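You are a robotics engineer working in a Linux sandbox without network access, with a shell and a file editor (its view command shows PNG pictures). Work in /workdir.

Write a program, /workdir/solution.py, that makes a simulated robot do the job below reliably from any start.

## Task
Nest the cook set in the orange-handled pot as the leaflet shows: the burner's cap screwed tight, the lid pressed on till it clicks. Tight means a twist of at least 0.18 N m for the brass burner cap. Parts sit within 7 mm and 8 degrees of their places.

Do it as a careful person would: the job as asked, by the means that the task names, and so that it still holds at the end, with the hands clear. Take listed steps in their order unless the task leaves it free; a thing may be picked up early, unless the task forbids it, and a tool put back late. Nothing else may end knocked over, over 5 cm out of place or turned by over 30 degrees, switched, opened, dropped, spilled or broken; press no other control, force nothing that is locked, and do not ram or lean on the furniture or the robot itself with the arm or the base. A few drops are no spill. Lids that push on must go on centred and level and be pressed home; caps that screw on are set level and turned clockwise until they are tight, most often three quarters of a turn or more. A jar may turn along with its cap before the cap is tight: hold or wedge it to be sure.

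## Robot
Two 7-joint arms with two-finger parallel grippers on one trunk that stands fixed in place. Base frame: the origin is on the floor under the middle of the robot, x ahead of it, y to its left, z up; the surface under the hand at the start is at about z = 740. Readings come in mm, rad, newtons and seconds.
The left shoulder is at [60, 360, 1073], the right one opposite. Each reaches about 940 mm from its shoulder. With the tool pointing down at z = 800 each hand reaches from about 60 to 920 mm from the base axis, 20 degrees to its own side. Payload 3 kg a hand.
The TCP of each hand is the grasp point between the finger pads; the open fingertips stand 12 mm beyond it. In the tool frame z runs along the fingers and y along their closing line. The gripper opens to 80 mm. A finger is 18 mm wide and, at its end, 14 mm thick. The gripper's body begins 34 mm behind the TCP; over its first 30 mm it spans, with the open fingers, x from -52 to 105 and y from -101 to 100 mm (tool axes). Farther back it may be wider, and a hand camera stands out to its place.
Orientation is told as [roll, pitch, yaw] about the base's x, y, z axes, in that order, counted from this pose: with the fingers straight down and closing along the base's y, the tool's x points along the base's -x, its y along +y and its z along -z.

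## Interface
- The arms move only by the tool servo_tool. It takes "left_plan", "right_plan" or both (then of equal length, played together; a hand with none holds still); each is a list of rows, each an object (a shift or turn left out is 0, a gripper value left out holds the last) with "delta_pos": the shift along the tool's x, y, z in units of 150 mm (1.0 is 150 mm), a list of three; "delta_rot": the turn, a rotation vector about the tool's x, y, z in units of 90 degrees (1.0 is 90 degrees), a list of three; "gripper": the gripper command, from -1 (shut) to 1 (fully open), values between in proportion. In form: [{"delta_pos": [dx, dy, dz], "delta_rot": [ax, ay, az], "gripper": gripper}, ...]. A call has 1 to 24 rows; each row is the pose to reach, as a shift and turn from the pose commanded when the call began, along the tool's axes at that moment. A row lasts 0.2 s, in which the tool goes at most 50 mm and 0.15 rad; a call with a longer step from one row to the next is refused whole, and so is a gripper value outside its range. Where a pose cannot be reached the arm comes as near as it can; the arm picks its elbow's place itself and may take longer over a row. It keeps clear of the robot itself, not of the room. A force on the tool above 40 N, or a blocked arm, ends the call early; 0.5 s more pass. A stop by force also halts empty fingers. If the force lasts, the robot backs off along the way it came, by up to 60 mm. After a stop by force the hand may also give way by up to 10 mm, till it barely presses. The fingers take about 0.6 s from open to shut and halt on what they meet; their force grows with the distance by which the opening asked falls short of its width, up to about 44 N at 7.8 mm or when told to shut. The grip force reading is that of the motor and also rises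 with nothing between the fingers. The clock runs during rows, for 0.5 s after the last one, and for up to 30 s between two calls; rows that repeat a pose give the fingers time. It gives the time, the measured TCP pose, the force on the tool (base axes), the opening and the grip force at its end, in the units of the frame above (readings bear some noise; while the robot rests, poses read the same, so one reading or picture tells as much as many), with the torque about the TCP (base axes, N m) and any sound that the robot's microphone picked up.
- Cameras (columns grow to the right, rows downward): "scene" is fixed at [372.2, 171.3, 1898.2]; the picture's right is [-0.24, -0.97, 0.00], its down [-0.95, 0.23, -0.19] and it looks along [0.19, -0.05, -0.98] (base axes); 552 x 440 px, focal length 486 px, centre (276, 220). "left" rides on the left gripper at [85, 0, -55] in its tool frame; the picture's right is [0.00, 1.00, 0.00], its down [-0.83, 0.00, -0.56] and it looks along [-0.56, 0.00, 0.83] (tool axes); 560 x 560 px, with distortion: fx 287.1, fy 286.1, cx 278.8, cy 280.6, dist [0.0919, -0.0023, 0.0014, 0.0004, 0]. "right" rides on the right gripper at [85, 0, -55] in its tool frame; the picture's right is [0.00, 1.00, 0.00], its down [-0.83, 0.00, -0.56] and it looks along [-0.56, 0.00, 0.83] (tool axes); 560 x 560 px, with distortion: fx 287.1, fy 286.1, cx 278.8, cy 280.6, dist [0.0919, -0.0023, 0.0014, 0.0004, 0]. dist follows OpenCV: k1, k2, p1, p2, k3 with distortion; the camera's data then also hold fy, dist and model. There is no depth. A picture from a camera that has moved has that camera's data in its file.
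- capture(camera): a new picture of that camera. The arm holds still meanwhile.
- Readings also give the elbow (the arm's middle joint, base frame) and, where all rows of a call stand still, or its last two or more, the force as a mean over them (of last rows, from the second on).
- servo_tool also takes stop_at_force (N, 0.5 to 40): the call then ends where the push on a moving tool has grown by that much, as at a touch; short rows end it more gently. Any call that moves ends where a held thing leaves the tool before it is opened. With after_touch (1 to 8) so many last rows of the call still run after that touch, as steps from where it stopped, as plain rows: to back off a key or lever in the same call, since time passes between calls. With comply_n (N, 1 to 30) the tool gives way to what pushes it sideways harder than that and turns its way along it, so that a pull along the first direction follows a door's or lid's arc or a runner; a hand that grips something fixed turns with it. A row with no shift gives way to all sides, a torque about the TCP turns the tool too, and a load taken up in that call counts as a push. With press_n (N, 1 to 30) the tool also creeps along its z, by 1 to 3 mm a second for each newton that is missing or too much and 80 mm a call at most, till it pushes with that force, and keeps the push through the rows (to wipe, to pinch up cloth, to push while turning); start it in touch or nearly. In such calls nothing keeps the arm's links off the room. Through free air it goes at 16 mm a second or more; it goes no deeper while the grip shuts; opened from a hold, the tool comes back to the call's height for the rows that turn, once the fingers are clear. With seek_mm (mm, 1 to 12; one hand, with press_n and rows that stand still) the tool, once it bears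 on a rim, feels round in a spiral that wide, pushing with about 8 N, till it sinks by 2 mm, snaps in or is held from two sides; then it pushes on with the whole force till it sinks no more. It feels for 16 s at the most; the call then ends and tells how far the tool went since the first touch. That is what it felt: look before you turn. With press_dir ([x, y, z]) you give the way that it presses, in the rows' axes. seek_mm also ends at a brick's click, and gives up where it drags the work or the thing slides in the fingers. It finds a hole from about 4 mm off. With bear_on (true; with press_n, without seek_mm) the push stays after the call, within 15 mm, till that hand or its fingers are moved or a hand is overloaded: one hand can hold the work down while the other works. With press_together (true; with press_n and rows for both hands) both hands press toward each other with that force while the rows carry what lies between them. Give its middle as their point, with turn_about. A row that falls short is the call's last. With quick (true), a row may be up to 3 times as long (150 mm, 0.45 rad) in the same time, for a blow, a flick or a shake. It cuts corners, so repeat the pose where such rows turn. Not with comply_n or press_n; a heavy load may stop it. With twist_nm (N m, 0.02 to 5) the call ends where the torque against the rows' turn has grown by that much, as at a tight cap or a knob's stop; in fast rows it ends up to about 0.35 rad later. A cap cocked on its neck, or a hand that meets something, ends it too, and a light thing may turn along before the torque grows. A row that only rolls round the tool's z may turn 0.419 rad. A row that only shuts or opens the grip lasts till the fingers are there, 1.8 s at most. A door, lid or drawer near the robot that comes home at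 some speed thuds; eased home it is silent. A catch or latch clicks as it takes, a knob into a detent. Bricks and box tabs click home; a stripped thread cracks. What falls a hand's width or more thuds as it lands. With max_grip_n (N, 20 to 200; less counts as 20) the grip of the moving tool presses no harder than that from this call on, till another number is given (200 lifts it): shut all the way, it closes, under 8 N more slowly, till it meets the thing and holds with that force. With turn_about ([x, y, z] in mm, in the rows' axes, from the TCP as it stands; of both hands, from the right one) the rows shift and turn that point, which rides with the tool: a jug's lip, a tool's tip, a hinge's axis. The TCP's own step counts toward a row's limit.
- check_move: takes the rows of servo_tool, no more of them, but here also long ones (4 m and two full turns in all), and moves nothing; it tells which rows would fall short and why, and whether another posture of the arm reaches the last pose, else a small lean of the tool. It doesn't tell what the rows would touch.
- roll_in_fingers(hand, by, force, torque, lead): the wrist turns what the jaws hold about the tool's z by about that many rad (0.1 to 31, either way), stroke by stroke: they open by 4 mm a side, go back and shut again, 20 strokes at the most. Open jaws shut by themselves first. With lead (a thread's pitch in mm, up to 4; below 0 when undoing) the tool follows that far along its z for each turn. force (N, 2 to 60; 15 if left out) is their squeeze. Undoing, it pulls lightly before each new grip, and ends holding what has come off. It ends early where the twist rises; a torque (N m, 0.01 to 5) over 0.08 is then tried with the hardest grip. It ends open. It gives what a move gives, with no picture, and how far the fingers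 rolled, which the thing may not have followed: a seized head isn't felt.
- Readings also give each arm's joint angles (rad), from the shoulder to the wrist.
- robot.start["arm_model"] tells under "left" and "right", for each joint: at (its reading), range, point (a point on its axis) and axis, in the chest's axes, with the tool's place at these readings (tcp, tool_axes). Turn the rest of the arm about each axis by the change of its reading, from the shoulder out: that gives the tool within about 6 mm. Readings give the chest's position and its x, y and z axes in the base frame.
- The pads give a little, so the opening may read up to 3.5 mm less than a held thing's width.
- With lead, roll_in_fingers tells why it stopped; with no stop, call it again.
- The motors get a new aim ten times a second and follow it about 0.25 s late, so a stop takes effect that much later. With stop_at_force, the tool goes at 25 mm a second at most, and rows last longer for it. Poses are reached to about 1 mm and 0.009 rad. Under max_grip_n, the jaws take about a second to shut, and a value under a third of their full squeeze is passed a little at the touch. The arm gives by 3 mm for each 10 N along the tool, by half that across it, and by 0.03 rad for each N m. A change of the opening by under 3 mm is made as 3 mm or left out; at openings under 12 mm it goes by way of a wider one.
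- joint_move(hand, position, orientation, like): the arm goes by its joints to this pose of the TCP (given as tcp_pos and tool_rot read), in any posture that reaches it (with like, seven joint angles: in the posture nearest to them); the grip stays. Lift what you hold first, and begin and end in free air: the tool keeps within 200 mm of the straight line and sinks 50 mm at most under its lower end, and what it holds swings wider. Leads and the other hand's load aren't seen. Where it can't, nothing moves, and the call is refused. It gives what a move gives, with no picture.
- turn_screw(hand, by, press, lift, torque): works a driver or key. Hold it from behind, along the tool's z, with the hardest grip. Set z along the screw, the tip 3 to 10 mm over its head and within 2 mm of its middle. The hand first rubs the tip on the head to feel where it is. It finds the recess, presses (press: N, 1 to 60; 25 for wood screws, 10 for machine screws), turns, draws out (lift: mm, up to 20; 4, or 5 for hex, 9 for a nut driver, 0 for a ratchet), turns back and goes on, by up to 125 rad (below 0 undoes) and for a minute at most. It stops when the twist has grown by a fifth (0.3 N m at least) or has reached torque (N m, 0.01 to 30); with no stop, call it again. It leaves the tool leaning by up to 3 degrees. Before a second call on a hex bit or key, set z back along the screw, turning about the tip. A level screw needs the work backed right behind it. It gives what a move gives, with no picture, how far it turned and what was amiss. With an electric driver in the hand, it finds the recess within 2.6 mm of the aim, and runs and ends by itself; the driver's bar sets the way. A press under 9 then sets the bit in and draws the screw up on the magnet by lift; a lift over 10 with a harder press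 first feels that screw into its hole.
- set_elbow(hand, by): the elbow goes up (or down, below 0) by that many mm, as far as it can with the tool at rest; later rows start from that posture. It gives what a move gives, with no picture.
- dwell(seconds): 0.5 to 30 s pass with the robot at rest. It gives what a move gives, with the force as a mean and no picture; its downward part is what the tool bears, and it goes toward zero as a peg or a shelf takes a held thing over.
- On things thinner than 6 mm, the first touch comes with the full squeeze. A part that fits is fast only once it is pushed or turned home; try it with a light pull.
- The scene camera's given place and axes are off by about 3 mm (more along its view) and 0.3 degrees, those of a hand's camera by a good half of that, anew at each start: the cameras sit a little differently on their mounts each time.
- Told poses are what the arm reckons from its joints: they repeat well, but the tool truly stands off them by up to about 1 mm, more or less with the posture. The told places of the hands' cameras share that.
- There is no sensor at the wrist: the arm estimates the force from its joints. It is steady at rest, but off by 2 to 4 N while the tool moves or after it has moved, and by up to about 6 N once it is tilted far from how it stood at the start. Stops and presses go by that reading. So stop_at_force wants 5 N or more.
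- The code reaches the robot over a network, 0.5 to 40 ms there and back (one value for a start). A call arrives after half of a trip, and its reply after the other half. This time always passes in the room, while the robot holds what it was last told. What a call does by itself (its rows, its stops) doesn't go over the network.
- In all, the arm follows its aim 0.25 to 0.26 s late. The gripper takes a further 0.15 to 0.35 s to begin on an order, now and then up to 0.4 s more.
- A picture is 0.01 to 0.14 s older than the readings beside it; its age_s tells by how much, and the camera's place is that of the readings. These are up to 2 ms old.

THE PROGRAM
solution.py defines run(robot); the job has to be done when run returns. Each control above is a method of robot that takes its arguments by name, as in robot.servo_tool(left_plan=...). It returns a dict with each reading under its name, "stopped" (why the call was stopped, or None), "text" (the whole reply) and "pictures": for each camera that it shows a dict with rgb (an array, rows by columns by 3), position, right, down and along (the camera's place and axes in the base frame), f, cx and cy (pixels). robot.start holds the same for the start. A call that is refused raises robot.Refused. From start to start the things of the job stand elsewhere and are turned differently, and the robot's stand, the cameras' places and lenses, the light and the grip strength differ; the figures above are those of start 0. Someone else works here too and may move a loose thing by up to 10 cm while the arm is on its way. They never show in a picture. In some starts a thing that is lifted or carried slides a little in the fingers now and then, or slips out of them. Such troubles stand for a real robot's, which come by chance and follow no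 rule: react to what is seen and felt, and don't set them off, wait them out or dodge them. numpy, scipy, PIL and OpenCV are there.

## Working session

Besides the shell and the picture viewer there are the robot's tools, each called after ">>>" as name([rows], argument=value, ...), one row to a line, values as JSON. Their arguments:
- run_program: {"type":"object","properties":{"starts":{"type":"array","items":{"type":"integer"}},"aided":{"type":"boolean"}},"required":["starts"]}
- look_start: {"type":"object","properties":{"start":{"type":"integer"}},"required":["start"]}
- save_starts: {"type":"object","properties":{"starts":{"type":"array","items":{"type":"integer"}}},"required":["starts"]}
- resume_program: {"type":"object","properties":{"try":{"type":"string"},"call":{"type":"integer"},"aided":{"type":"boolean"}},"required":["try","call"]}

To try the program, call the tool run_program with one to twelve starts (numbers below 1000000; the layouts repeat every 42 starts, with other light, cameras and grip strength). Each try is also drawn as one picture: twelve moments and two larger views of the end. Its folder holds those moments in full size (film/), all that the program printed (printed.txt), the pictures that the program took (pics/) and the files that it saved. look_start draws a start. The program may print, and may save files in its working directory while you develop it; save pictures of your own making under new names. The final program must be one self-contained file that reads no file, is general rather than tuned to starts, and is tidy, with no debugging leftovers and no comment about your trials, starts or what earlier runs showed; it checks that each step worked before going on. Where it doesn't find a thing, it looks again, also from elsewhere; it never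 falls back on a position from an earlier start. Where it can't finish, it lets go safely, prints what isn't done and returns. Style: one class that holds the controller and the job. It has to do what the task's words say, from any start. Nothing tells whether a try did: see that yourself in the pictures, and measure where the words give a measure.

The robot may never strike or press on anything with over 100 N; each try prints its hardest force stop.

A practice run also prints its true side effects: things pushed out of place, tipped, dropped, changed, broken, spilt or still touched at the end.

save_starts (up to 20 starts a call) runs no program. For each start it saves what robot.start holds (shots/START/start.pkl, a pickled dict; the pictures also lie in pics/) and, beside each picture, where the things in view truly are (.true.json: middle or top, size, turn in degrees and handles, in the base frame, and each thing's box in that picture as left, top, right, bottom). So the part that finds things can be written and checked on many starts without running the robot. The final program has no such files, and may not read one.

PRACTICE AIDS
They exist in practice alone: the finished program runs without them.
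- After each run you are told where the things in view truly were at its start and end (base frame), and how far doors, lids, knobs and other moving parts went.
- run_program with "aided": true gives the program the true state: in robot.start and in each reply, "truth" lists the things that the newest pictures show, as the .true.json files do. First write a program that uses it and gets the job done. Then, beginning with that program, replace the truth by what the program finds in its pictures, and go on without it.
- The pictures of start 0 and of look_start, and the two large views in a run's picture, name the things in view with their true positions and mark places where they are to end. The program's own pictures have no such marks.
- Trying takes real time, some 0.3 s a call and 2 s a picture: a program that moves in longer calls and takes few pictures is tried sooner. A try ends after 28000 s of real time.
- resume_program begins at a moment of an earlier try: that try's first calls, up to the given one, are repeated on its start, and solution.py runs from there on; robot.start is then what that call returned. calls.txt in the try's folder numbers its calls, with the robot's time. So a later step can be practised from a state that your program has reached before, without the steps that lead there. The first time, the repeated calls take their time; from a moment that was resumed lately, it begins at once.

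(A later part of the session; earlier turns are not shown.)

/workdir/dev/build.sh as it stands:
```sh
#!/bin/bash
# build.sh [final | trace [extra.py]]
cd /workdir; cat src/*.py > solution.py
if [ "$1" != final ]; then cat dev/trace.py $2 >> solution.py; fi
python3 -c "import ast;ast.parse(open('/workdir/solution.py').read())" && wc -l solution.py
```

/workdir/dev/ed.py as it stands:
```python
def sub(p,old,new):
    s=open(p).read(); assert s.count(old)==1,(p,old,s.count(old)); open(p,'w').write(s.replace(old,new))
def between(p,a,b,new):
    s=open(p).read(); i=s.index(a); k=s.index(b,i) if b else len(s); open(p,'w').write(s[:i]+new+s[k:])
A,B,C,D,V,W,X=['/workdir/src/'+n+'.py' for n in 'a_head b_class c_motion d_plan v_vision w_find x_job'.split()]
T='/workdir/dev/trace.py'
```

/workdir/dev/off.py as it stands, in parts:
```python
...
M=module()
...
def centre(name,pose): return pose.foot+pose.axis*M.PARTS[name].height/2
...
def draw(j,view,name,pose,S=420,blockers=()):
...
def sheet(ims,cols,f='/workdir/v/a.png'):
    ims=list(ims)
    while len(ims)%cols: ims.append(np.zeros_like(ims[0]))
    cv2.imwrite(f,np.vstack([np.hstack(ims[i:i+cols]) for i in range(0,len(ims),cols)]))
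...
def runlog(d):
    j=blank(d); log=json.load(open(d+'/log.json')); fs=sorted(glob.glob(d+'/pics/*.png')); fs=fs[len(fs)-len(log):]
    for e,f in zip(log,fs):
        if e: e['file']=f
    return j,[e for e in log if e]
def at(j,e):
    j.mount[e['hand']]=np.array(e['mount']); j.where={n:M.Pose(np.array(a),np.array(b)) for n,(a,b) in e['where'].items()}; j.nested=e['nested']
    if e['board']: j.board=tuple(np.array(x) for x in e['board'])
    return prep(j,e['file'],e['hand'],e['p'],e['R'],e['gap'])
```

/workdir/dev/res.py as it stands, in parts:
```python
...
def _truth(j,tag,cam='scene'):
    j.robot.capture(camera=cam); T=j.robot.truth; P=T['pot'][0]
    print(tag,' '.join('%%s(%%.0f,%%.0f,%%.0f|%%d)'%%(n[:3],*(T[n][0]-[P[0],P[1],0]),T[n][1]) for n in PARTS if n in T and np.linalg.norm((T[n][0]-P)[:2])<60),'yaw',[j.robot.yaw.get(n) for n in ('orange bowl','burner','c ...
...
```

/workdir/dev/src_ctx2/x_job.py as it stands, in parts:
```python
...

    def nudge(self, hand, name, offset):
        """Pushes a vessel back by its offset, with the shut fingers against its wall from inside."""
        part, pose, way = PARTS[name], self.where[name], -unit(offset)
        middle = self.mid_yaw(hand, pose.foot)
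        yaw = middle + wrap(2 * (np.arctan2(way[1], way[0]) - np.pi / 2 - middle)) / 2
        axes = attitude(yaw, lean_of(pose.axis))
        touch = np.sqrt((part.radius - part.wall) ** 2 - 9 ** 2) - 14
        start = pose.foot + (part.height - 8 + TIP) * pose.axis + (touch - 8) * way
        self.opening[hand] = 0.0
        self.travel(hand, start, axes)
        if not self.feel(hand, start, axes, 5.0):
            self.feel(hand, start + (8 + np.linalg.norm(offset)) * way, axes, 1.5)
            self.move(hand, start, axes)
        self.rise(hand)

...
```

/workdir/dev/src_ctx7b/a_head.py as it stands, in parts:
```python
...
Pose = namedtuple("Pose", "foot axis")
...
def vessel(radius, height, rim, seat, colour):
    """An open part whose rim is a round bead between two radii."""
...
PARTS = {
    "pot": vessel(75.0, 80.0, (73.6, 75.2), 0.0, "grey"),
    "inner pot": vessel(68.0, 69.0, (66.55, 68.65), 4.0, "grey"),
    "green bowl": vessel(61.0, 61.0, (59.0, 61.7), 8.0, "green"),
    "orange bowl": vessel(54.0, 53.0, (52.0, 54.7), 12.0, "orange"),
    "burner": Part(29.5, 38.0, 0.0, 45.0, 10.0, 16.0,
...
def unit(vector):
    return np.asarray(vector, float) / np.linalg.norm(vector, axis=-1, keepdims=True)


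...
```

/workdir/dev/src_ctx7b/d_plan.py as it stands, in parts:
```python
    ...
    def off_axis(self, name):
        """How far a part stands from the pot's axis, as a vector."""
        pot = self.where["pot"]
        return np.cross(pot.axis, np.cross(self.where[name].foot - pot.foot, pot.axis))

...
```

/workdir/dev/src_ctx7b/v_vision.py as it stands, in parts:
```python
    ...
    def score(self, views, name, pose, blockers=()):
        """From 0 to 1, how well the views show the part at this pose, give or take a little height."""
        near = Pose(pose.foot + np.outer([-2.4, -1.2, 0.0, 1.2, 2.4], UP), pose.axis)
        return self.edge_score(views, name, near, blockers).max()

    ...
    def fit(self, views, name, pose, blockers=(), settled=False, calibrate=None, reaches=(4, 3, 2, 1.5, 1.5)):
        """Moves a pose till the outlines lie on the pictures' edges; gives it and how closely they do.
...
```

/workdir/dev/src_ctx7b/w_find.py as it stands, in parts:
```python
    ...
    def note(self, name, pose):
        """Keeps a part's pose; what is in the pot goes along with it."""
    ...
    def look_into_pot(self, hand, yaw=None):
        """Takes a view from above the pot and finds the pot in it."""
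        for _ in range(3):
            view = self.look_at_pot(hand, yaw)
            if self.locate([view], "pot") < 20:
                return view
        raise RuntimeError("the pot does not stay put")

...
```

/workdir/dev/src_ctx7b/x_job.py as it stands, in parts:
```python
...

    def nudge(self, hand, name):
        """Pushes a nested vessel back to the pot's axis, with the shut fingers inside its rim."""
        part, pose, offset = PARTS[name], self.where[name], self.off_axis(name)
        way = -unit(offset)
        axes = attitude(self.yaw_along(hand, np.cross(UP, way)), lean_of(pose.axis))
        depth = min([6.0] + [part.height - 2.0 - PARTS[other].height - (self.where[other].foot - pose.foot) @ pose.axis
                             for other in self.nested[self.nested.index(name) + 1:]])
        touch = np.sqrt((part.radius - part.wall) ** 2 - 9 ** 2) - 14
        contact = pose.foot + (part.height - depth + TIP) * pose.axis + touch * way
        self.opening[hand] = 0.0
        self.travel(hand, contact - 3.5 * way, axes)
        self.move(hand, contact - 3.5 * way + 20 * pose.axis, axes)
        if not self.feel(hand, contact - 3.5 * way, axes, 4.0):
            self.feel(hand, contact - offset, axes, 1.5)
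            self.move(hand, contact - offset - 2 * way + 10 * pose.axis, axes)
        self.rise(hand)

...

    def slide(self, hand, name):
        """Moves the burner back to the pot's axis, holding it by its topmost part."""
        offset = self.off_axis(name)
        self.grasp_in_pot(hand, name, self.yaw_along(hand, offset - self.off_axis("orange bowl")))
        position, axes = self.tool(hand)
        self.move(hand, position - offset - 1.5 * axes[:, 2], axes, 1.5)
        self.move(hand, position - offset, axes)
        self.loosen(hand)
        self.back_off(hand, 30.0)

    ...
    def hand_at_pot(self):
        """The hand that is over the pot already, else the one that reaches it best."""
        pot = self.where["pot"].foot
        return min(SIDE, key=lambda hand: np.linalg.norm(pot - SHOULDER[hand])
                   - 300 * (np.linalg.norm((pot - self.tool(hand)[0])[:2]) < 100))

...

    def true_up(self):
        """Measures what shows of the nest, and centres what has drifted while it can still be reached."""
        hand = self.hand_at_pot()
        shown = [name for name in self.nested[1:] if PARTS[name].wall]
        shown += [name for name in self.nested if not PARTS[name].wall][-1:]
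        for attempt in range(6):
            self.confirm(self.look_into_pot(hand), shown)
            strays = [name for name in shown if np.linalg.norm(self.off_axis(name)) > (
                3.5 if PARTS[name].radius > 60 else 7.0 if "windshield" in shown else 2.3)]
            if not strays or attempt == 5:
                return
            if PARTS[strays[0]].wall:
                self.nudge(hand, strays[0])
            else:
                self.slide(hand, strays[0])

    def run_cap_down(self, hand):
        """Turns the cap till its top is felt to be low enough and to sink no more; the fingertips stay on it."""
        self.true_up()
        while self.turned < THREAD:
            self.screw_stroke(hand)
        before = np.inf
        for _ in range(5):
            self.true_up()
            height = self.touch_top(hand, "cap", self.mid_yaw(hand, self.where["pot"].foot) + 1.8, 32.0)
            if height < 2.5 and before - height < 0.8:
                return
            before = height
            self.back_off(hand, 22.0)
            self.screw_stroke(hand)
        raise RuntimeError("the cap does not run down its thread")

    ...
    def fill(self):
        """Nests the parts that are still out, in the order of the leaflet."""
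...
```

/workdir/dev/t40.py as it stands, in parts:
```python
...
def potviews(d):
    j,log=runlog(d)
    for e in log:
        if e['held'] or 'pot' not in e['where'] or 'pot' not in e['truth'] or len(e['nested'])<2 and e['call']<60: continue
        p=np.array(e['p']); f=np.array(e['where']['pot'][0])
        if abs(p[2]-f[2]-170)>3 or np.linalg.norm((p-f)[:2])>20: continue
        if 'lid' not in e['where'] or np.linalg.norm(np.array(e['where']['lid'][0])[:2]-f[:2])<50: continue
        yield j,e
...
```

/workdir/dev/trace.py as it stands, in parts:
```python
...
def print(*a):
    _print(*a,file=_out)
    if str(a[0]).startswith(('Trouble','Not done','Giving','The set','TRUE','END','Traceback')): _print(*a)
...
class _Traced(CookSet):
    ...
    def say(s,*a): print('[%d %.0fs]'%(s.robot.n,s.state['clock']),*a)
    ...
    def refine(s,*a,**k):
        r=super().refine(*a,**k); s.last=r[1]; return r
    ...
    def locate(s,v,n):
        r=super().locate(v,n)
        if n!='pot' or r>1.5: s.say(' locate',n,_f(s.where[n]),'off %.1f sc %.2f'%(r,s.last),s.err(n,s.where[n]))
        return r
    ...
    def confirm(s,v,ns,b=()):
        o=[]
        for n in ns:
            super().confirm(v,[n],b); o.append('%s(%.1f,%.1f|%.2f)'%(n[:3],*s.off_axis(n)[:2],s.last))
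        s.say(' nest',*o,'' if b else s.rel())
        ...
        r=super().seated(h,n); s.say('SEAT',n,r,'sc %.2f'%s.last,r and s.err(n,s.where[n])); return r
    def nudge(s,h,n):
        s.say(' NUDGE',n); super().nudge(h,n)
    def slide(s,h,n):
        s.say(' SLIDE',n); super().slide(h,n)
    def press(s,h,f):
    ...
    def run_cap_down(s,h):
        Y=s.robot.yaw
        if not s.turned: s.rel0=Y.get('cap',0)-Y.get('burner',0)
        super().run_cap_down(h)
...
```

```bash
cd /workdir && cat > dev/t41.py <<'E'
import sys; sys.path.insert(0,'/workdir/dev')
from off import *
ims=[]
for d,call in (('045_start146',387),('045_start153',346)):
    j,log=runlog('/workdir/runs/'+d); e=[x for x in log if x['call']==call][0]; v=at(j,e); c=np.array(e['truth']['pot'][0])
    tr=M.Pose(c-[0,0,40],M.UP)
    j.locate([v],'pot'); p=j.where['pot']
    for dx in (-4,-3,-2,-1,0,1,2,3):
        q,cl=j.fit([v],'pot',M.Pose(tr.foot+dx*np.array(e['R'])[:,0],M.UP),settled=True)
        print(d,dx,(q.foot-tr.foot)@np.array(e['R']),'%.3f %.3f'%(cl,j.score([v],'pot',q)))
    ims+=[draw(j,v,'pot',p,640)]
sheet(ims,2)
E
python3 dev/t41.py
```

```text
045_start146 -4 [-2.99 -0.01  0.  ] 0.337 0.836
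045_start146 -3 [-2.95  0.02  0.  ] 0.330 0.830
045_start146 -2 [-1.13 -0.17  0.  ] 0.380 0.875
045_start146 -1 [-1.13 -0.15 -0.  ] 0.373 0.875
045_start146 0 [-1.14 -0.15 -0.  ] 0.380 0.875
045_start146 1 [ 0.56  0.29 -0.  ] 0.212 0.650
045_start146 2 [ 0.56  0.29 -0.  ] 0.213 0.650
045_start146 3 [ 1.45 -0.25 -0.  ] 0.149 0.559
045_start153 -4 [-3.27 -0.06  0.  ] 0.496 0.870
045_start153 -3 [-3.27 -0.07 -0.  ] 0.495 0.870
045_start153 -2 [-3.26 -0.06 -0.01] 0.493 0.870
045_start153 -1 [-1.36 -0.29 -0.  ] 0.215 0.641
045_start153 0 [-1.41 -0.65 -0.01] 0.265 0.630
045_start153 1 [-1.37 -0.59 -0.01] 0.259 0.628
045_start153 2 [-0.7  -0.56 -0.01] 0.217 0.575
045_start153 3 [ 1.15  0.05 -0.01] 0.130 0.445
```

View /workdir/v/a.png

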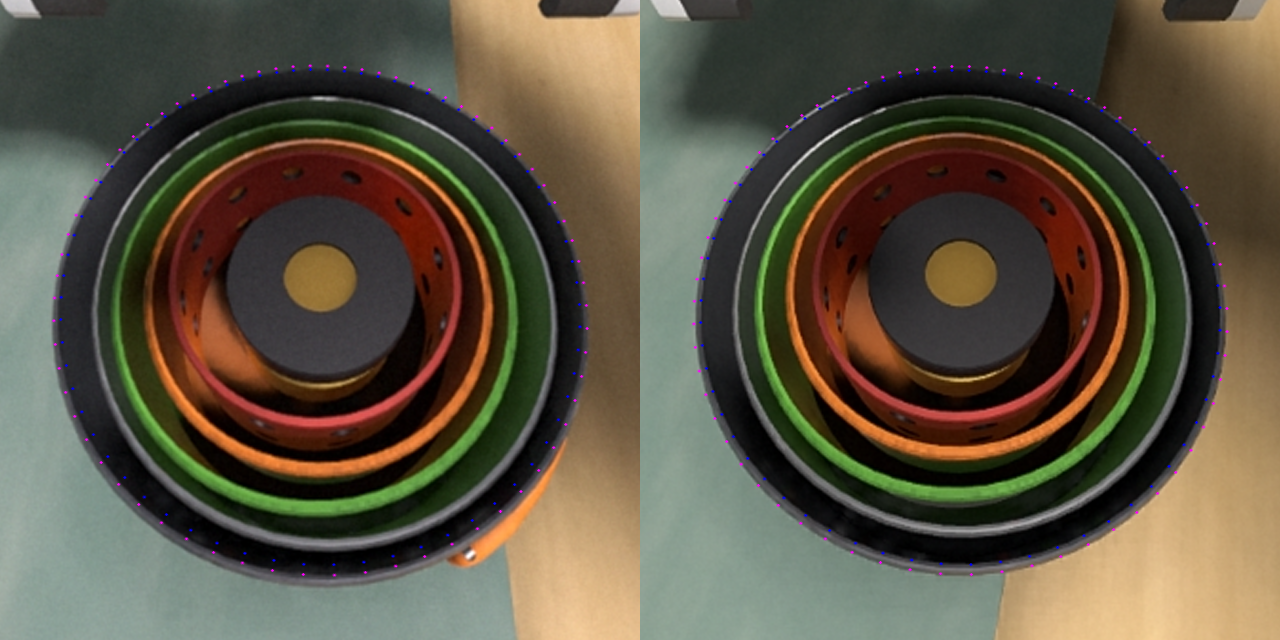

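```bash
cd /workdir && cat > dev/t42.py <<'E'
# relative offset errors in true_up views for variants
import sys,pickle,inspect; sys.path.insert(0,'/workdir/dev')
from off import *
from t40 import potviews
from multiprocessing import Pool
base=M.PARTS['pot']
def variants(j,v):
    keep=dict(j.where); out={}
    def go(name,f):
        j.where=dict(keep); f(); out[name]=j.where['pot'].foot; M.PARTS['pot']=base
    go('now',lambda:j.locate([v],'pot'))
    go('confirm',lambda:j.confirm(v,['pot']))
    def both(): j.locate([v],'pot'); j.note('pot',j.refine([v],'pot',[j.where['pot']],settled=True,span=4.0)[0])
    go('span4',both)
    for r in ((72.6,75.2),(72.0,75.2),(73.0,75.6)):
        def f(): M.PARTS['pot']=M.vessel(75.,80.,r,0.,'grey'); both()
        go(str(r),f)
    j.where=dict(keep); return out
def one(d):
    cv2.setNumThreads(1); res=[]
    for j,e in potviews(d):
        if len(e['nested'])<3: continue
        v=at(j,e); c=np.array(e['truth']['pot'][0]); R=np.array(e['R'])
        if e['call']%2: continue
        out=variants(j,v); j.locate([v],'pot')
        ns=[n for n in e['nested'][1:] if M.PARTS[n].wall]
        try: j.confirm(v,ns)
        except RuntimeError: continue
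        ref=np.median([centre(n,j.where[n])-np.array(e['truth'][n][0]) for n in ns],0)
        res.append((d[-12:],e['call'],{k:((f+[0,0,40]-c-ref)@R)[:2] for k,f in out.items()}))
    return res
if __name__=='__main__':
    runs=sorted(glob.glob('/workdir/runs/045_start*')+glob.glob('/workdir/runs/039_start*'))
    with Pool(2) as P: R=sum(P.map(one,runs),[])
    for k in R[0][2]:
        X=np.array([r[2][k] for r in R]); E=np.hypot(*X.T); print(k,len(E),'mean',X.mean(0),'sd',X.std(0),np.histogram(E,[0,.5,1,1.5,2,2.5,3,9])[0])
E
time python3 dev/t42.py
```

```text
now 227 mean [ 0.54 -0.07] sd [0.62 0.47] [ 40 110  62  14   1   0   0]
confirm 227 mean [ 0.5  -0.06] sd [0.67 0.47] [ 40 105  64  17   1   0   0]
span4 227 mean [ 0.5  -0.07] sd [0.69 0.47] [ 39 102  68  17   1   0   0]
(72.6, 75.2) 227 mean [-0.37 -0.01] sd [1.14 0.52] [16 57 80 67  7  0  0]
(72.0, 75.2) 227 mean [-0.51 -0.  ] sd [1.05 0.46] [16 66 79 62  4  0  0]
(73.0, 75.6) 227 mean [ 0.13 -0.07] sd [0.89 0.61] [49 96 44 25  9  4  0]
real	2m38.006s
user	4m37.754s
sys	0m3.727s
```

```bash
cd /workdir && python3 - <<'E'
import sys; sys.path.insert(0,'dev')
from ed import *
sub(X,'''    def nudge(self, hand, name):
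        """Pushes a nested vessel back to the pot's axis, with the shut fingers inside its rim."""
        part, pose, offset = PARTS[name], self.where[name], self.off_axis(name)
        way = -unit(offset)
''','''    def nudge(self, hand, name, offset):
        """Pushes a nested vessel back by an offset, with the shut fingers inside its rim."""
        part, pose, way = PARTS[name], self.where[name], -unit(offset)
''')
between(X,'    def true_up(self):','    def run_cap_down(self, hand):','''    def stray(self, shown):
        """The outermost part that has drifted and by what offset, or None.

        Once the windshield is in, the fingers reach only the green bowl, which takes all that is in it along.
        """
        offsets = {name: self.off_axis(name) for name in shown}
        if "windshield" not in shown:
            return next(((name, offset) for name, offset in offsets.items()
                         if np.linalg.norm(offset) > (3.5 if PARTS[name].radius > 60 else 2.3)), None)
        del offsets["inner pot"]
        middle = np.mean(max(product(offsets.values(), repeat=2), key=lambda ends: np.linalg.norm(ends[0] - ends[1])), 0)
        worth_it = np.linalg.norm(list(offsets.values()), axis=1).max() > 4.8 and np.linalg.norm(middle) > 1.8
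        return ("green bowl", middle) if worth_it else None

    def true_up(self):
        """Measures what shows of the nest, and centres what has drifted while it can still be reached."""
        hand = self.hand_at_pot()
        shown = [name for name in self.nested[1:] if PARTS[name].wall]
        shown += [name for name in self.nested if not PARTS[name].wall][-1:]
        for attempt in range(6):
            self.confirm(self.look_into_pot(hand), shown)
            stray = self.stray(shown)
            if not stray or attempt == 5:
                return
            (self.nudge if PARTS[stray[0]].wall else self.slide)(hand, *stray)

''')
sub(X,'''    def slide(self, hand, name):
        """Moves the burner back to the pot's axis, holding it by its topmost part."""
        offset = self.off_axis(name)
''','''    def slide(self, hand, name, offset):
        """Moves the burner back by an offset, holding it by its topmost part."""
''')
sub(X,'''        middle = np.mean(max(product(offsets.values(), repeat=2), key=lambda ends: np.linalg.norm(ends[0] - ends[1])), 0)
''','''        ends = max(product(offsets.values(), repeat=2), key=lambda pair: np.linalg.norm(pair[0] - pair[1]))
        middle = np.mean(ends, axis=0)
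''')
sub(T,'''    def nudge(s,h,n):
        s.say(' NUDGE',n); super().nudge(h,n)
    def slide(s,h,n):
        s.say(' SLIDE',n); super().slide(h,n)''','''    def nudge(s,h,n,o):
        s.say(' NUDGE',n,o); super().nudge(h,n,o)
    def slide(s,h,n,o):
        s.say(' SLIDE',n,o); super().slide(h,n,o)''')
E
grep -n "nudge\|slide" src/*.py; awk 'length>120' src/*.py; cat > dev/body_last.py <<'E'
def _body(j):
    _truth(j,'TRUE before')
    j.true_up()
    _truth(j,'TRUE trued')
    j.fill()
E
python3 dev/res.py 045_start146 395 dev/body_last.py
```

```text
src/x_job.py:158:    def nudge(self, hand, name, offset):
src/x_job.py:203:    def slide(self, hand, name, offset):
src/x_job.py:311:            (self.nudge if PARTS[stray[0]].wall else self.slide)(hand, *stray)
1560 solution.py
```

>>> resume_program(try="045_start146", call=395, aided=true)

```text
start 146: the program ran to its end; ended at 785 s after 37 calls; force stops 0; side effects: none; picture: runs/046_start146/film.png
truly, at the start (base frame, mm): orange-handled pot middle [631.0, -117.0, 795.0], turned -83.0 degrees; bright inner pot middle [627.0, 55.0, 790.0], turned -89.0 degrees; green camp bowl middle [624.0, -296.0, 786.0], turned -157.0 degrees; orange camp bowl middle [839.0, 219.0, 782.0], turned 29.0 degrees; brass spirit burner middle [812.0, -212.0, 774.0], turned -129.0 degrees; black simmer ring middle [797.0, -86.0, 761.0], turned 13.0 degrees; red windshield middle [668.0, 335.0, 776.0], turned -112.0 degrees; brass burner cap middle [828.0, -305.0, 761.0], turned 100.0 degrees; cook set lid middle [802.0, -516.0, 769.0], turned -136.0 degrees; cook set board middle [715.0, -118.0, 747.0], turned -90.0 degrees
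truly, at the end (base frame, mm): orange-handled pot middle [632.0, -117.0, 795.0], turned -84.0 degrees; bright inner pot middle [633.0, -115.0, 793.0], turned -95.0 degrees; green camp bowl middle [635.0, -116.0, 793.0], turned -149.0 degrees; orange camp bowl middle [634.0, -117.0, 793.0], turned -12.0 degrees; brass spirit burner middle [633.0, -117.0, 790.0], turned -99.0 degrees; black simmer ring middle [633.0, -118.0, 809.0], turned -50.0 degrees; red windshield middle [635.0, -120.0, 795.0], turned -164.0 degrees; brass burner cap middle [633.0, -117.0, 807.0], turned -30.0 degrees; cook set lid middle [635.0, -116.0, 843.0], turned -132.0 degrees; cook set board middle [715.0, -118.0, 747.0], turned -90.0 degrees; cook set leaflet middle [1002.0, -84.0, 873.0], turned -90.0 degrees
TRUE before pot(0,0,795|0) inn(-1,1,793|0) gre(1,-2,793|0) ora(-0,-3,793|0) bur(-1,-3,790|0) cap(-1,-3,807|0) rin(-1,-4,809|0) win(1,-6,795|0) yaw [-12.0, -99.0, -30.0]
TRUE trued pot(0,0,795|0) inn(-1,1,793|0) gre(1,1,793|0) ora(-0,-1,793|0) bur(-1,-1,790|0) cap(-1,-1,807|0) rin(-1,-2,809|0) win(1,-3,795|0) yaw [-12.0, -99.0, -30.0]
TRUE inn(-2,2) gre(-0,1) ora(-1,-0) bur(-2,-0) cap(-2,-0) rin(-2,-1) win(-0,-3) lid(-0,1)
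END calls 432 pics 6 clock 785 cpu 4 q3 0.4
```

```bash
cd /workdir && cut -c1-220 runs/046_start146/trace.txt
```

```text
TRUE before pot(0,0,795|0) inn(-1,1,793|0) gre(1,-2,793|0) ora(-0,-3,793|0) bur(-1,-3,790|0) cap(-1,-3,807|0) rin(-1,-4,809|0) win(1,-6,795|0) yaw [-12.0, -99.0, -30.0]
[398 726s]  nest inn(-1.2,1.1|0.95) gre(1.2,-1.8|0.95) ora(0.2,-2.9|0.96) win(1.7,-5.9|0.90) rin(-1.2,-3.9|0.92) TRUE inn(-1,1) gre(1,-2) ora(-0,-3) bur(-1,-3) cap(-1,-3) rin(-1,-4) win(1,-6)
[398 726s]  NUDGE green bowl [ 1.4 -3.8  0. ]
[407 741s]  nest inn(-1.8,1.1|0.95) gre(-0.1,0.4|0.94) ora(-1.4,-0.8|0.95) win(-0.5,-3.6|0.93) rin(-2.0,-1.6|0.90) TRUE inn(-1,1) gre(1,1) ora(-0,-1) bur(-1,-1) cap(-1,-1) rin(-1,-2) win(1,-3)
TRUE trued pot(0,0,795|0) inn(-1,1,793|0) gre(1,1,793|0) ora(-0,-1,793|0) bur(-1,-1,790|0) cap(-1,-1,807|0) rin(-1,-2,809|0) win(1,-3,795|0) yaw [-12.0, -99.0, -30.0]
[408 741s] GRIP lid right yaw 0.50 side 1 slant 0.00 True 0.4
[412 753s]  locate lid [ 802.7 -515.6  755. ] t0.0 off 0.3 sc 0.89 err [0.7 0.4 0. ] T0
[414 754s]  locate lid [ 802.6 -515.5  755. ] t0.0 off 0.2 sc 0.89 err [0.6 0.5 0. ] T0
[420 767s]  load lid was [ 0.3 -0.7 26. ] t0.3 now [ 0.5  0.5 26.5] t0.4 sc 0.80 gap 22.8 err [-0.8 -0.1 -0.3] T0
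[420 767s]  nest pot(0.0,0.0|0.80) 
   [426] stop:  | heard snap 
[427 779s]   press 23.0 [ 635.6 -116.2  856. ] -> [-0.5 -0.3 -0.9] F [-1.3  2.1 22.8]
[428 781s]  release over aim [-0.4 -0.3 -1.3] F [-3.7  0.8  5.7] gap 22.8 grip 42.0
[432 785s] SEAT lid True sc 0.79 err [-0.6 -0.2  1. ] T0
TRUE inn(-2,2) gre(-0,1) ora(-1,-0) bur(-2,-0) cap(-2,-0) rin(-2,-1) win(-0,-3) lid(-0,1)
END calls 432 pics 6 clock 785 cpu 4 q3 0.4
```

```bash
cd /workdir && cp -r src dev/src_ctx7c && dev/build.sh final && cp solution.py dev/final_b.py
```

```text
1405 solution.py
```

>>> run_program(starts=[156,157,158,159,160,161,162,163,164,165,166,167])

```text
start 156: the program ran to its end; ended at 740 s after 403 calls; force stops 0; side effects: none; picture: runs/047_start156/film.png
truly, at the start (base frame, mm): orange-handled pot middle [581.0, -35.0, 795.0], turned 101.0 degrees; bright inner pot middle [552.0, 175.0, 787.0], turned 37.0 degrees; green camp bowl middle [667.0, -227.0, 786.0], turned 29.0 degrees; orange camp bowl middle [810.0, 217.0, 782.0], turned -176.0 degrees; brass spirit burner middle [837.0, -98.0, 774.0], turned -52.0 degrees; black simmer ring middle [824.0, 33.0, 761.0], turned -64.0 degrees; red windshield middle [757.0, 364.0, 779.0], turned 111.0 degrees; brass burner cap middle [831.0, -214.0, 761.0], turned -112.0 degrees; cook set lid middle [778.0, -438.0, 769.0], turned -56.0 degrees; cook set board middle [718.0, -10.0, 747.0], turned -90.0 degrees; green hiking shorts middle [579.0, -692.0, 773.0], its own corners (two of the hem, then the upper outer ends) [[532.0, -682.0, 741.0], [537.0, -799.0, 741.0], [646.0, -814.0, 745.0], [672.0, -665.0, 743.0]], the middle of its top edge [601.0, -769.0, 741.0], 19% lying open
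truly, at the end (base frame, mm): orange-handled pot middle [600.0, -34.0, 795.0], turned 96.0 degrees; bright inner pot middle [596.0, -35.0, 793.0], turned 32.0 degrees; green camp bowl middle [598.0, -36.0, 793.0], turned 39.0 degrees; orange camp bowl middle [596.0, -35.0, 793.0], turned 152.0 degrees; brass spirit burner middle [594.0, -37.0, 790.0], turned -6.0 degrees; black simmer ring middle [594.0, -36.0, 809.0], turned -113.0 degrees; red windshield middle [596.0, -35.0, 795.0], turned 79.0 degrees; brass burner cap middle [594.0, -37.0, 807.0], turned 117.0 degrees; cook set lid middle [597.0, -35.0, 843.0], turned -48.0 degrees; green hiking shorts middle [579.0, -692.0, 773.0], its own corners (two of the hem, then the upper outer ends) [[532.0, -682.0, 741.0], [537.0, -799.0, 741.0], [646.0, -814.0, 745.0], [672.0, -665.0, 743.0]], the middle of its top edge [601.0, -769.0, 741.0], 19% lying open
The set is nested, the cap tight and the lid home.

start 157: the program ran to its end; ended at 646 s after 340 calls; force stops 0; side effects: none; picture: runs/047_start157/film.png
truly, at the start (base frame, mm): orange-handled pot middle [648.0, 82.0, 795.0], turned 155.0 degrees; bright inner pot middle [652.0, 278.0, 790.0], turned -88.0 degrees; green camp bowl middle [672.0, -135.0, 786.0], turned -174.0 degrees; orange camp bowl middle [842.0, 464.0, 782.0], turned 69.0 degrees; brass spirit burner middle [833.0, -35.0, 774.0], turned -72.0 degrees; black simmer ring middle [829.0, 202.0, 761.0], turned -90.0 degrees; red windshield middle [567.0, 522.0, 774.0], turned 103.0 degrees; brass burner cap middle [816.0, -122.0, 761.0], turned -88.0 degrees; cook set lid middle [788.0, -318.0, 769.0], turned -21.0 degrees; cook set board middle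 [714.0, 90.0, 747.0], turned -88.0 degrees
truly, at the end (base frame, mm): orange-handled pot middle [647.0, 83.0, 795.0], turned 154.0 degrees; bright inner pot middle [643.0, 79.0, 793.0], turned -102.0 degrees; green camp bowl middle [644.0, 81.0, 793.0], turned -166.0 degrees; orange camp bowl middle [645.0, 78.0, 793.0], turned 28.0 degrees; brass spirit burner middle [645.0, 78.0, 790.0], turned -53.0 degrees; black simmer ring middle [645.0, 79.0, 809.0], turned -100.0 degrees; red windshield middle [647.0, 79.0, 795.0], turned 56.0 degrees; brass burner cap middle [645.0, 78.0, 807.0], turned 113.0 degrees; cook set lid middle [646.0, 80.0, 843.0], turned -18.0 degrees; green hiking shorts middle [579.0, -593.0, 773.0], its own corners (two of the hem, then the upper outer ends) [[531.0, -583.0, 741.0], [537.0, -700.0, 741.0], [646.0, -714.0, 745.0], [672.0, -565.0, 743.0]], the middle of its top edge [600.0, -669.0, 741.0], 19% lying open
The set is nested, the cap tight and the lid home.

start 158: the program ran to its end; ended at 766 s after 397 calls; force stops 0; side effects: none; picture: runs/047_start158/film.png
truly, at the start (base frame, mm): orange-handled pot middle [635.0, -10.0, 795.0], turned -90.0 degrees; bright inner pot middle [573.0, 189.0, 790.0], turned -23.0 degrees; green camp bowl middle [553.0, -182.0, 786.0], turned -74.0 degrees; orange camp bowl middle [703.0, 364.0, 782.0], turned 149.0 degrees; brass spirit burner middle [786.0, 29.0, 774.0], turned 161.0 degrees; black simmer ring middle [783.0, 158.0, 761.0], turned 160.0 degrees; red windshield middle [550.0, 367.0, 779.0], turned 78.0 degrees; brass burner cap middle [734.0, -217.0, 761.0], turned 44.0 degrees; cook set lid middle [785.0, -388.0, 769.0], turned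 167.0 degrees; cook set board middle [668.0, -10.0, 747.0], turned -90.0 degrees
truly, at the end (base frame, mm): orange-handled pot middle [635.0, -9.0, 795.0], turned -91.0 degrees; bright inner pot middle [636.0, -9.0, 793.0], turned -36.0 degrees; green camp bowl middle [637.0, -7.0, 793.0], turned -72.0 degrees; orange camp bowl middle [638.0, -9.0, 793.0], turned 107.0 degrees; brass spirit burner middle [638.0, -10.0, 790.0], turned 82.0 degrees; black simmer ring middle [638.0, -10.0, 809.0], turned 113.0 degrees; red windshield middle [639.0, -9.0, 795.0], turned 49.0 degrees; brass burner cap middle [638.0, -10.0, 807.0], turned -75.0 degrees; cook set lid middle [638.0, -9.0, 843.0], turned 169.0 degrees; green hiking shorts middle [529.0, -692.0, 773.0], its own corners (two of the hem, then the upper outer ends) [[482.0, -682.0, 741.0], [487.0, -799.0, 741.0], [596.0, -814.0, 745.0], [622.0, -665.0, 743.0]], the middle of its top edge [551.0, -769.0, 741.0], 19% lying open
Trouble: the burner slipped out of the fingers
The set is nested, the cap tight and the lid home.

start 159: the program ran to its end; ended at 578 s after 309 calls; force stops 0; side effects: none; picture: runs/047_start159/film.png
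truly, at the start (base frame, mm): orange-handled pot middle [576.0, -48.0, 795.0], turned -65.0 degrees; bright inner pot middle [535.0, 160.0, 790.0], turned -163.0 degrees; green camp bowl middle [559.0, -262.0, 786.0], turned 52.0 degrees; orange camp bowl middle [762.0, 292.0, 782.0], turned -92.0 degrees; brass spirit burner middle [746.0, -131.0, 774.0], turned -179.0 degrees; black simmer ring middle [765.0, -52.0, 761.0], turned -11.0 degrees; red windshield middle [570.0, 380.0, 779.0], turned 93.0 degrees; brass burner cap middle [753.0, -230.0, 761.0], turned 128.0 degrees; cook set lid middle [687.0, -451.0, 769.0], turned 103.0 degrees; cook set board middle [644.0, -46.0, 747.0], turned -90.0 degrees; green hiking shorts middle [529.0, -692.0, 773.0], its own corners (two of the hem, then the upper outer ends) [[482.0, -682.0, 741.0], [487.0, -799.0, 741.0], [596.0, -814.0, 745.0], [622.0, -665.0, 743.0]], the middle of its top edge [551.0, -769.0, 741.0], 19% lying open
truly, at the end (base frame, mm): orange-handled pot middle [575.0, -48.0, 795.0], turned -65.0 degrees; bright inner pot middle [578.0, -46.0, 793.0], turned -177.0 degrees; green camp bowl middle [579.0, -45.0, 793.0], turned 62.0 degrees; orange camp bowl middle [579.0, -46.0, 793.0], turned -132.0 degrees; brass spirit burner middle [579.0, -46.0, 790.0], turned -155.0 degrees; black simmer ring middle [579.0, -46.0, 809.0], turned -7.0 degrees; red windshield middle [578.0, -47.0, 795.0], turned 56.0 degrees; brass burner cap middle [579.0, -46.0, 807.0], turned -2.0 degrees; cook set lid middle [578.0, -47.0, 843.0], turned 112.0 degrees; green hiking shorts middle [529.0, -692.0, 773.0], its own corners (two of the hem, then the upper outer ends) [[482.0, -682.0, 741.0], [487.0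, -799.0, 741.0], [596.0, -814.0, 745.0], [622.0, -665.0, 743.0]], the middle of its top edge [551.0, -769.0, 741.0], 19% lying open
The set is nested, the cap tight and the lid home.

start 160: the program ran to its end; ended at 635 s after 336 calls; force stops 0; side effects: none; picture: runs/047_start160/film.png
truly, at the start (base frame, mm): orange-handled pot middle [635.0, -10.0, 795.0], turned -90.0 degrees; bright inner pot middle [526.0, 178.0, 790.0], turned 31.0 degrees; green camp bowl middle [610.0, -180.0, 786.0], turned -11.0 degrees; orange camp bowl middle [724.0, 427.0, 782.0], turned -71.0 degrees; brass spirit burner middle [763.0, -120.0, 774.0], turned -90.0 degrees; black simmer ring middle [780.0, 37.0, 761.0], turned -159.0 degrees; red windshield middle [763.0, 217.0, 779.0], turned -58.0 degrees; brass burner cap middle [802.0, -227.0, 761.0], turned 8.0 degrees; cook set lid middle [607.0, -350.0, 769.0], turned 89.0 degrees; cook set board middle [668.0, -10.0, 747.0], turned -90.0 degrees; cook set leaflet middle [949.0, -46.0, 873.0], turned -89.0 degrees
truly, at the end (base frame, mm): orange-handled pot middle [635.0, -9.0, 795.0], turned -90.0 degrees; bright inner pot middle [637.0, -9.0, 793.0], turned 19.0 degrees; green camp bowl middle [637.0, -9.0, 793.0], turned -8.0 degrees; orange camp bowl middle [639.0, -9.0, 793.0], turned -116.0 degrees; brass spirit burner middle [638.0, -10.0, 790.0], turned -61.0 degrees; black simmer ring middle [638.0, -10.0, 809.0], turned -80.0 degrees; red windshield middle [639.0, -10.0, 795.0], turned -77.0 degrees; brass burner cap middle [638.0, -10.0, 807.0], turned -121.0 degrees; cook set lid middle [638.0, -9.0, 843.0], turned 89.0 degrees; green hiking shorts middle [529.0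, -692.0, 773.0], its own corners (two of the hem, then the upper outer ends) [[482.0, -682.0, 741.0], [487.0, -799.0, 741.0], [596.0, -814.0, 745.0], [622.0, -665.0, 743.0]], the middle of its top edge [551.0, -769.0, 741.0], 19% lying open
The set is nested, the cap tight and the lid home.

start 161: the program ran to its end; ended at 660 s after 353 calls; force stops 0; side effects: none; picture: runs/047_start161/film.png
truly, at the start (base frame, mm): orange-handled pot middle [635.0, -12.0, 795.0], turned -90.0 degrees; bright inner pot middle [543.0, 177.0, 790.0], turned -73.0 degrees; green camp bowl middle [520.0, -222.0, 786.0], turned -25.0 degrees; orange camp bowl middle [782.0, 417.0, 782.0], turned 67.0 degrees; brass spirit burner middle [761.0, 8.0, 774.0], turned 97.0 degrees; black simmer ring middle [757.0, 154.0, 761.0], turned -121.0 degrees; red windshield middle [532.0, 346.0, 779.0], turned 62.0 degrees; brass burner cap middle [761.0, -227.0, 761.0], turned -90.0 degrees; cook set lid middle [691.0, -435.0, 769.0], turned -118.0 degrees; cook set board middle [668.0, -12.0, 747.0], turned -90.0 degrees
truly, at the end (base frame, mm): orange-handled pot middle [636.0, -11.0, 795.0], turned -91.0 degrees; bright inner pot middle [637.0, -10.0, 793.0], turned -85.0 degrees; green camp bowl middle [641.0, -10.0, 793.0], turned -17.0 degrees; orange camp bowl middle [639.0, -12.0, 793.0], turned 26.0 degrees; brass spirit burner middle [639.0, -12.0, 790.0], turned 128.0 degrees; black simmer ring middle [638.0, -11.0, 809.0], turned -132.0 degrees; red windshield middle [639.0, -12.0, 795.0], turned 32.0 degrees; brass burner cap middle [639.0, -12.0, 807.0], turned 141.0 degrees; cook set lid middle [639.0, -11.0, 843.0], turned -104.0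 degrees; green hiking shorts middle [529.0, -692.0, 773.0], its own corners (two of the hem, then the upper outer ends) [[482.0, -682.0, 741.0], [487.0, -799.0, 741.0], [596.0, -814.0, 745.0], [622.0, -665.0, 743.0]], the middle of its top edge [551.0, -769.0, 741.0], 19% lying open
The set is nested, the cap tight and the lid home.

start 162: the program ran to its end; ended at 663 s after 344 calls; force stops 0; side effects: none; picture: runs/047_start162/film.png
truly, at the start (base frame, mm): orange-handled pot middle [646.0, -24.0, 795.0], turned 174.0 degrees; bright inner pot middle [661.0, 179.0, 790.0], turned -89.0 degrees; green camp bowl middle [663.0, -196.0, 786.0], turned -89.0 degrees; orange camp bowl middle [804.0, 263.0, 782.0], turned 87.0 degrees; brass spirit burner middle [779.0, -110.0, 774.0], turned 102.0 degrees; black simmer ring middle [838.0, 34.0, 761.0], turned 49.0 degrees; red windshield middle [579.0, 319.0, 779.0], turned -6.0 degrees; brass burner cap middle [818.0, -223.0, 761.0], turned -89.0 degrees; cook set lid middle [661.0, -386.0, 769.0], turned 102.0 degrees; cook set board middle [719.0, -10.0, 747.0], turned -89.0 degrees
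truly, at the end (base frame, mm): orange-handled pot middle [649.0, -19.0, 795.0], turned 171.0 degrees; bright inner pot middle [649.0, -22.0, 793.0], turned -107.0 degrees; green camp bowl middle [648.0, -23.0, 793.0], turned -82.0 degrees; orange camp bowl middle [650.0, -22.0, 793.0], turned 53.0 degrees; brass spirit burner middle [651.0, -23.0, 790.0], turned 127.0 degrees; black simmer ring middle [650.0, -24.0, 809.0], turned -49.0 degrees; red windshield middle [649.0, -22.0, 795.0], turned -33.0 degrees; brass burner cap middle [651.0, -23.0, 807.0], turned 138.0 degrees; cook set lid middle [649.0, -23.0, 843.0], turned 102.0 degrees; green hiking shorts middle [579.0, -692.0, 773.0], its own corners (two of the hem, then the upper outer ends) [[532.0, -682.0, 741.0], [537.0, -799.0, 741.0], [646.0, -814.0, 745.0], [672.0, -665.0, 743.0]], the middle of its top edge [601.0, -769.0, 741.0], 19% lying open
The set is nested, the cap tight and the lid home.

start 163: the program ran to its end; ended at 593 s after 319 calls; force stops 0; side effects: none; picture: runs/047_start163/film.png
truly, at the start (base frame, mm): orange-handled pot middle [530.0, -31.0, 795.0], turned 77.0 degrees; bright inner pot middle [578.0, 164.0, 790.0], turned 153.0 degrees; green camp bowl middle [582.0, -205.0, 786.0], turned -92.0 degrees; orange camp bowl middle [785.0, 362.0, 782.0], turned -6.0 degrees; brass spirit burner middle [723.0, -37.0, 774.0], turned 59.0 degrees; black simmer ring middle [748.0, 89.0, 761.0], turned -92.0 degrees; red windshield middle [634.0, 433.0, 776.0], turned 136.0 degrees; brass burner cap middle [780.0, -183.0, 761.0], turned 88.0 degrees; cook set lid middle [594.0, -431.0, 769.0], turned -159.0 degrees
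truly, at the end (base frame, mm): orange-handled pot middle [530.0, -30.0, 795.0], turned 76.0 degrees; bright inner pot middle [525.0, -29.0, 793.0], turned 138.0 degrees; green camp bowl middle [525.0, -28.0, 793.0], turned -81.0 degrees; orange camp bowl middle [527.0, -30.0, 793.0], turned -51.0 degrees; brass spirit burner middle [527.0, -31.0, 790.0], turned 86.0 degrees; black simmer ring middle [527.0, -30.0, 809.0], turned -106.0 degrees; red windshield middle [526.0, -29.0, 795.0], turned 83.0 degrees; brass burner cap middle [527.0, -31.0, 807.0], turned -33.0 degrees; cook set lid middle [526.0, -29.0, 843.0], turned -146.0 degrees; green hiking shorts middle [529.0, -693.0, 773.0], its own corners (two of the hem, then the upper outer ends) [[481.0, -683.0, 741.0], [487.0, -800.0, 741.0], [596.0, -814.0, 745.0], [622.0, -665.0, 743.0]], the middle of its top edge [550.0, -769.0, 741.0], 19% lying open
The set is nested, the cap tight and the lid home.

start 164: the program ran to its end; ended at 786 s after 421 calls; force stops 0; side effects: none; picture: runs/047_start164/film.png
truly, at the start (base frame, mm): orange-handled pot middle [651.0, 137.0, 795.0], turned 13.0 degrees; bright inner pot middle [603.0, 344.0, 790.0], turned -13.0 degrees; green camp bowl middle [560.0, -97.0, 786.0], turned -175.0 degrees; orange camp bowl middle [837.0, 515.0, 782.0], turned 172.0 degrees; brass spirit burner middle [803.0, -17.0, 774.0], turned 104.0 degrees; black simmer ring middle [787.0, 323.0, 761.0], turned -67.0 degrees; red windshield middle [654.0, 522.0, 779.0], turned -40.0 degrees; brass burner cap middle [795.0, 104.0, 761.0], turned 174.0 degrees; cook set lid middle [660.0, -260.0, 769.0], turned -88.0 degrees; cook set board middle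 [698.0, 130.0, 747.0], turned -90.0 degrees
truly, at the end (base frame, mm): orange-handled pot middle [650.0, 137.0, 795.0], turned 12.0 degrees; bright inner pot middle [649.0, 141.0, 793.0], turned -28.0 degrees; green camp bowl middle [651.0, 142.0, 793.0], turned -170.0 degrees; orange camp bowl middle [650.0, 141.0, 793.0], turned 133.0 degrees; brass spirit burner middle [649.0, 141.0, 790.0], turned -165.0 degrees; black simmer ring middle [649.0, 141.0, 809.0], turned -80.0 degrees; red windshield middle [652.0, 141.0, 795.0], turned -71.0 degrees; brass burner cap middle [649.0, 141.0, 807.0], turned 110.0 degrees; cook set lid middle [650.0, 140.0, 843.0], turned -1.0 degrees; green hiking shorts middle [579.0, -542.0, 773.0], its own corners (two of the hem, then the upper outer ends) [[531.0, -532.0, 741.0], [537.0, -649.0, 741.0], [646.0, -664.0, 745.0], [672.0, -515.0, 743.0]], the middle of its top edge [601.0, -619.0, 741.0], 19% lying open
Trouble: the burner slipped out of the fingers
Trouble: the right hand fell short of its aim (None)
The set is nested, the cap tight and the lid home.

start 165: the program ran to its end; ended at 711 s after 389 calls; force stops 0; side effects: none; picture: runs/047_start165/film.png
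truly, at the start (base frame, mm): orange-handled pot middle [520.0, -162.0, 795.0], turned 23.0 degrees; bright inner pot middle [524.0, 83.0, 790.0], turned 75.0 degrees; green camp bowl middle [601.0, -345.0, 786.0], turned -89.0 degrees; orange camp bowl middle [747.0, 280.0, 782.0], turned -78.0 degrees; brass spirit burner middle [729.0, -64.0, 774.0], turned 166.0 degrees; black simmer ring middle [717.0, 28.0, 761.0], turned 82.0 degrees; red windshield middle [528.0, 288.0, 774.0], turned -151.0 degrees; brass burner cap middle [759.0, -151.0, 761.0], turned -126.0 degrees; cook set lid middle [743.0, -539.0, 769.0], turned 76.0 degrees; cook set board middle [657.0, -158.0, 747.0], turned -89.0 degrees
truly, at the end (base frame, mm): orange-handled pot middle [543.0, -165.0, 795.0], turned 15.0 degrees; bright inner pot middle [543.0, -162.0, 793.0], turned 60.0 degrees; green camp bowl middle [543.0, -162.0, 793.0], turned -79.0 degrees; orange camp bowl middle [542.0, -161.0, 793.0], turned -134.0 degrees; brass spirit burner middle [543.0, -162.0, 790.0], turned -161.0 degrees; black simmer ring middle [543.0, -162.0, 809.0], turned 65.0 degrees; red windshield middle [543.0, -162.0, 795.0], turned 149.0 degrees; brass burner cap middle [543.0, -162.0, 807.0], turned 97.0 degrees; cook set lid middle [542.0, -162.0, 843.0], turned 83.0 degrees
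The set is nested, the cap tight and the lid home.

start 166: the program ran to its end; ended at 604 s after 312 calls; force stops 0; side effects: none; picture: runs/047_start166/film.png
truly, at the start (base frame, mm): orange-handled pot middle [633.0, -47.0, 795.0], turned -85.0 degrees; bright inner pot middle [643.0, 170.0, 790.0], turned -81.0 degrees; green camp bowl middle [651.0, -258.0, 786.0], turned 68.0 degrees; orange camp bowl middle [865.0, 276.0, 782.0], turned -81.0 degrees; brass spirit burner middle [774.0, 112.0, 774.0], turned 163.0 degrees; black simmer ring middle [868.0, 126.0, 761.0], turned 137.0 degrees; red windshield middle [635.0, 405.0, 774.0], turned 94.0 degrees; brass burner cap middle [819.0, -255.0, 761.0], turned 52.0 degrees; cook set lid middle [705.0, -449.0, 769.0], turned 108.0 degrees; cook set board middle [763.0, -35.0, 747.0], turned -90.0 degrees
truly, at the end (base frame, mm): orange-handled pot middle [635.0, -45.0, 795.0], turned -86.0 degrees; bright inner pot middle [635.0, -45.0, 793.0], turned -91.0 degrees; green camp bowl middle [635.0, -44.0, 793.0], turned 78.0 degrees; orange camp bowl middle [637.0, -44.0, 793.0], turned -115.0 degrees; brass spirit burner middle [636.0, -44.0, 790.0], turned -139.0 degrees; black simmer ring middle [636.0, -44.0, 809.0], turned 180.0 degrees; red windshield middle [636.0, -43.0, 795.0], turned 50.0 degrees; brass burner cap middle [636.0, -44.0, 807.0], turned -50.0 degrees; cook set lid middle [638.0, -45.0, 843.0], turned 122.0 degrees
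The set is nested, the cap tight and the lid home.

start 167: the program ran to its end; ended at 613 s after 315 calls; force stops 0; side effects: none; picture: runs/047_start167/film.png
truly, at the start (base frame, mm): orange-handled pot middle [459.0, -120.0, 790.0], turned -80.0 degrees; bright inner pot middle [539.0, 114.0, 790.0], turned -156.0 degrees; green camp bowl middle [595.0, -307.0, 786.0], turned -87.0 degrees; orange camp bowl middle [698.0, 322.0, 782.0], turned -147.0 degrees; brass spirit burner middle [766.0, -206.0, 774.0], turned -54.0 degrees; black simmer ring middle [699.0, -34.0, 761.0], turned 122.0 degrees; red windshield middle [537.0, 284.0, 779.0], turned -16.0 degrees; brass burner cap middle [770.0, -307.0, 761.0], turned 134.0 degrees; cook set lid middle [606.0, -519.0, 769.0], turned -130.0 degrees; cook set board middle [645.0, -119.0, 747.0], turned -87.0 degrees; green hiking shorts middle [529.0, -792.0, 773.0], its own corners (two of the hem, then the upper outer ends) [[482.0, -782.0, 741.0], [487.0, -899.0, 741.0], [596.0, -914.0, 745.0], [622.0, -765.0, 743.0]], the middle of its top edge [551.0, -869.0, 741.0], 19% lying open
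truly, at the end (base frame, mm): orange-handled pot middle [395.0, -164.0, 780.0], turned -78.0 degrees; bright inner pot middle [398.0, -164.0, 778.0], turned 175.0 degrees; green camp bowl middle [396.0, -164.0, 778.0], turned -71.0 degrees; orange camp bowl middle [398.0, -163.0, 778.0], turned 145.0 degrees; brass spirit burner middle [398.0, -164.0, 775.0], turned 3.0 degrees; black simmer ring middle [398.0, -164.0, 794.0], turned 129.0 degrees; red windshield middle [399.0, -164.0, 780.0], turned -60.0 degrees; brass burner cap middle [398.0, -164.0, 792.0], turned 18.0 degrees; cook set lid middle [398.0, -164.0, 828.0], turned -113.0 degrees
The set is nested, the cap tight and the lid home.
```

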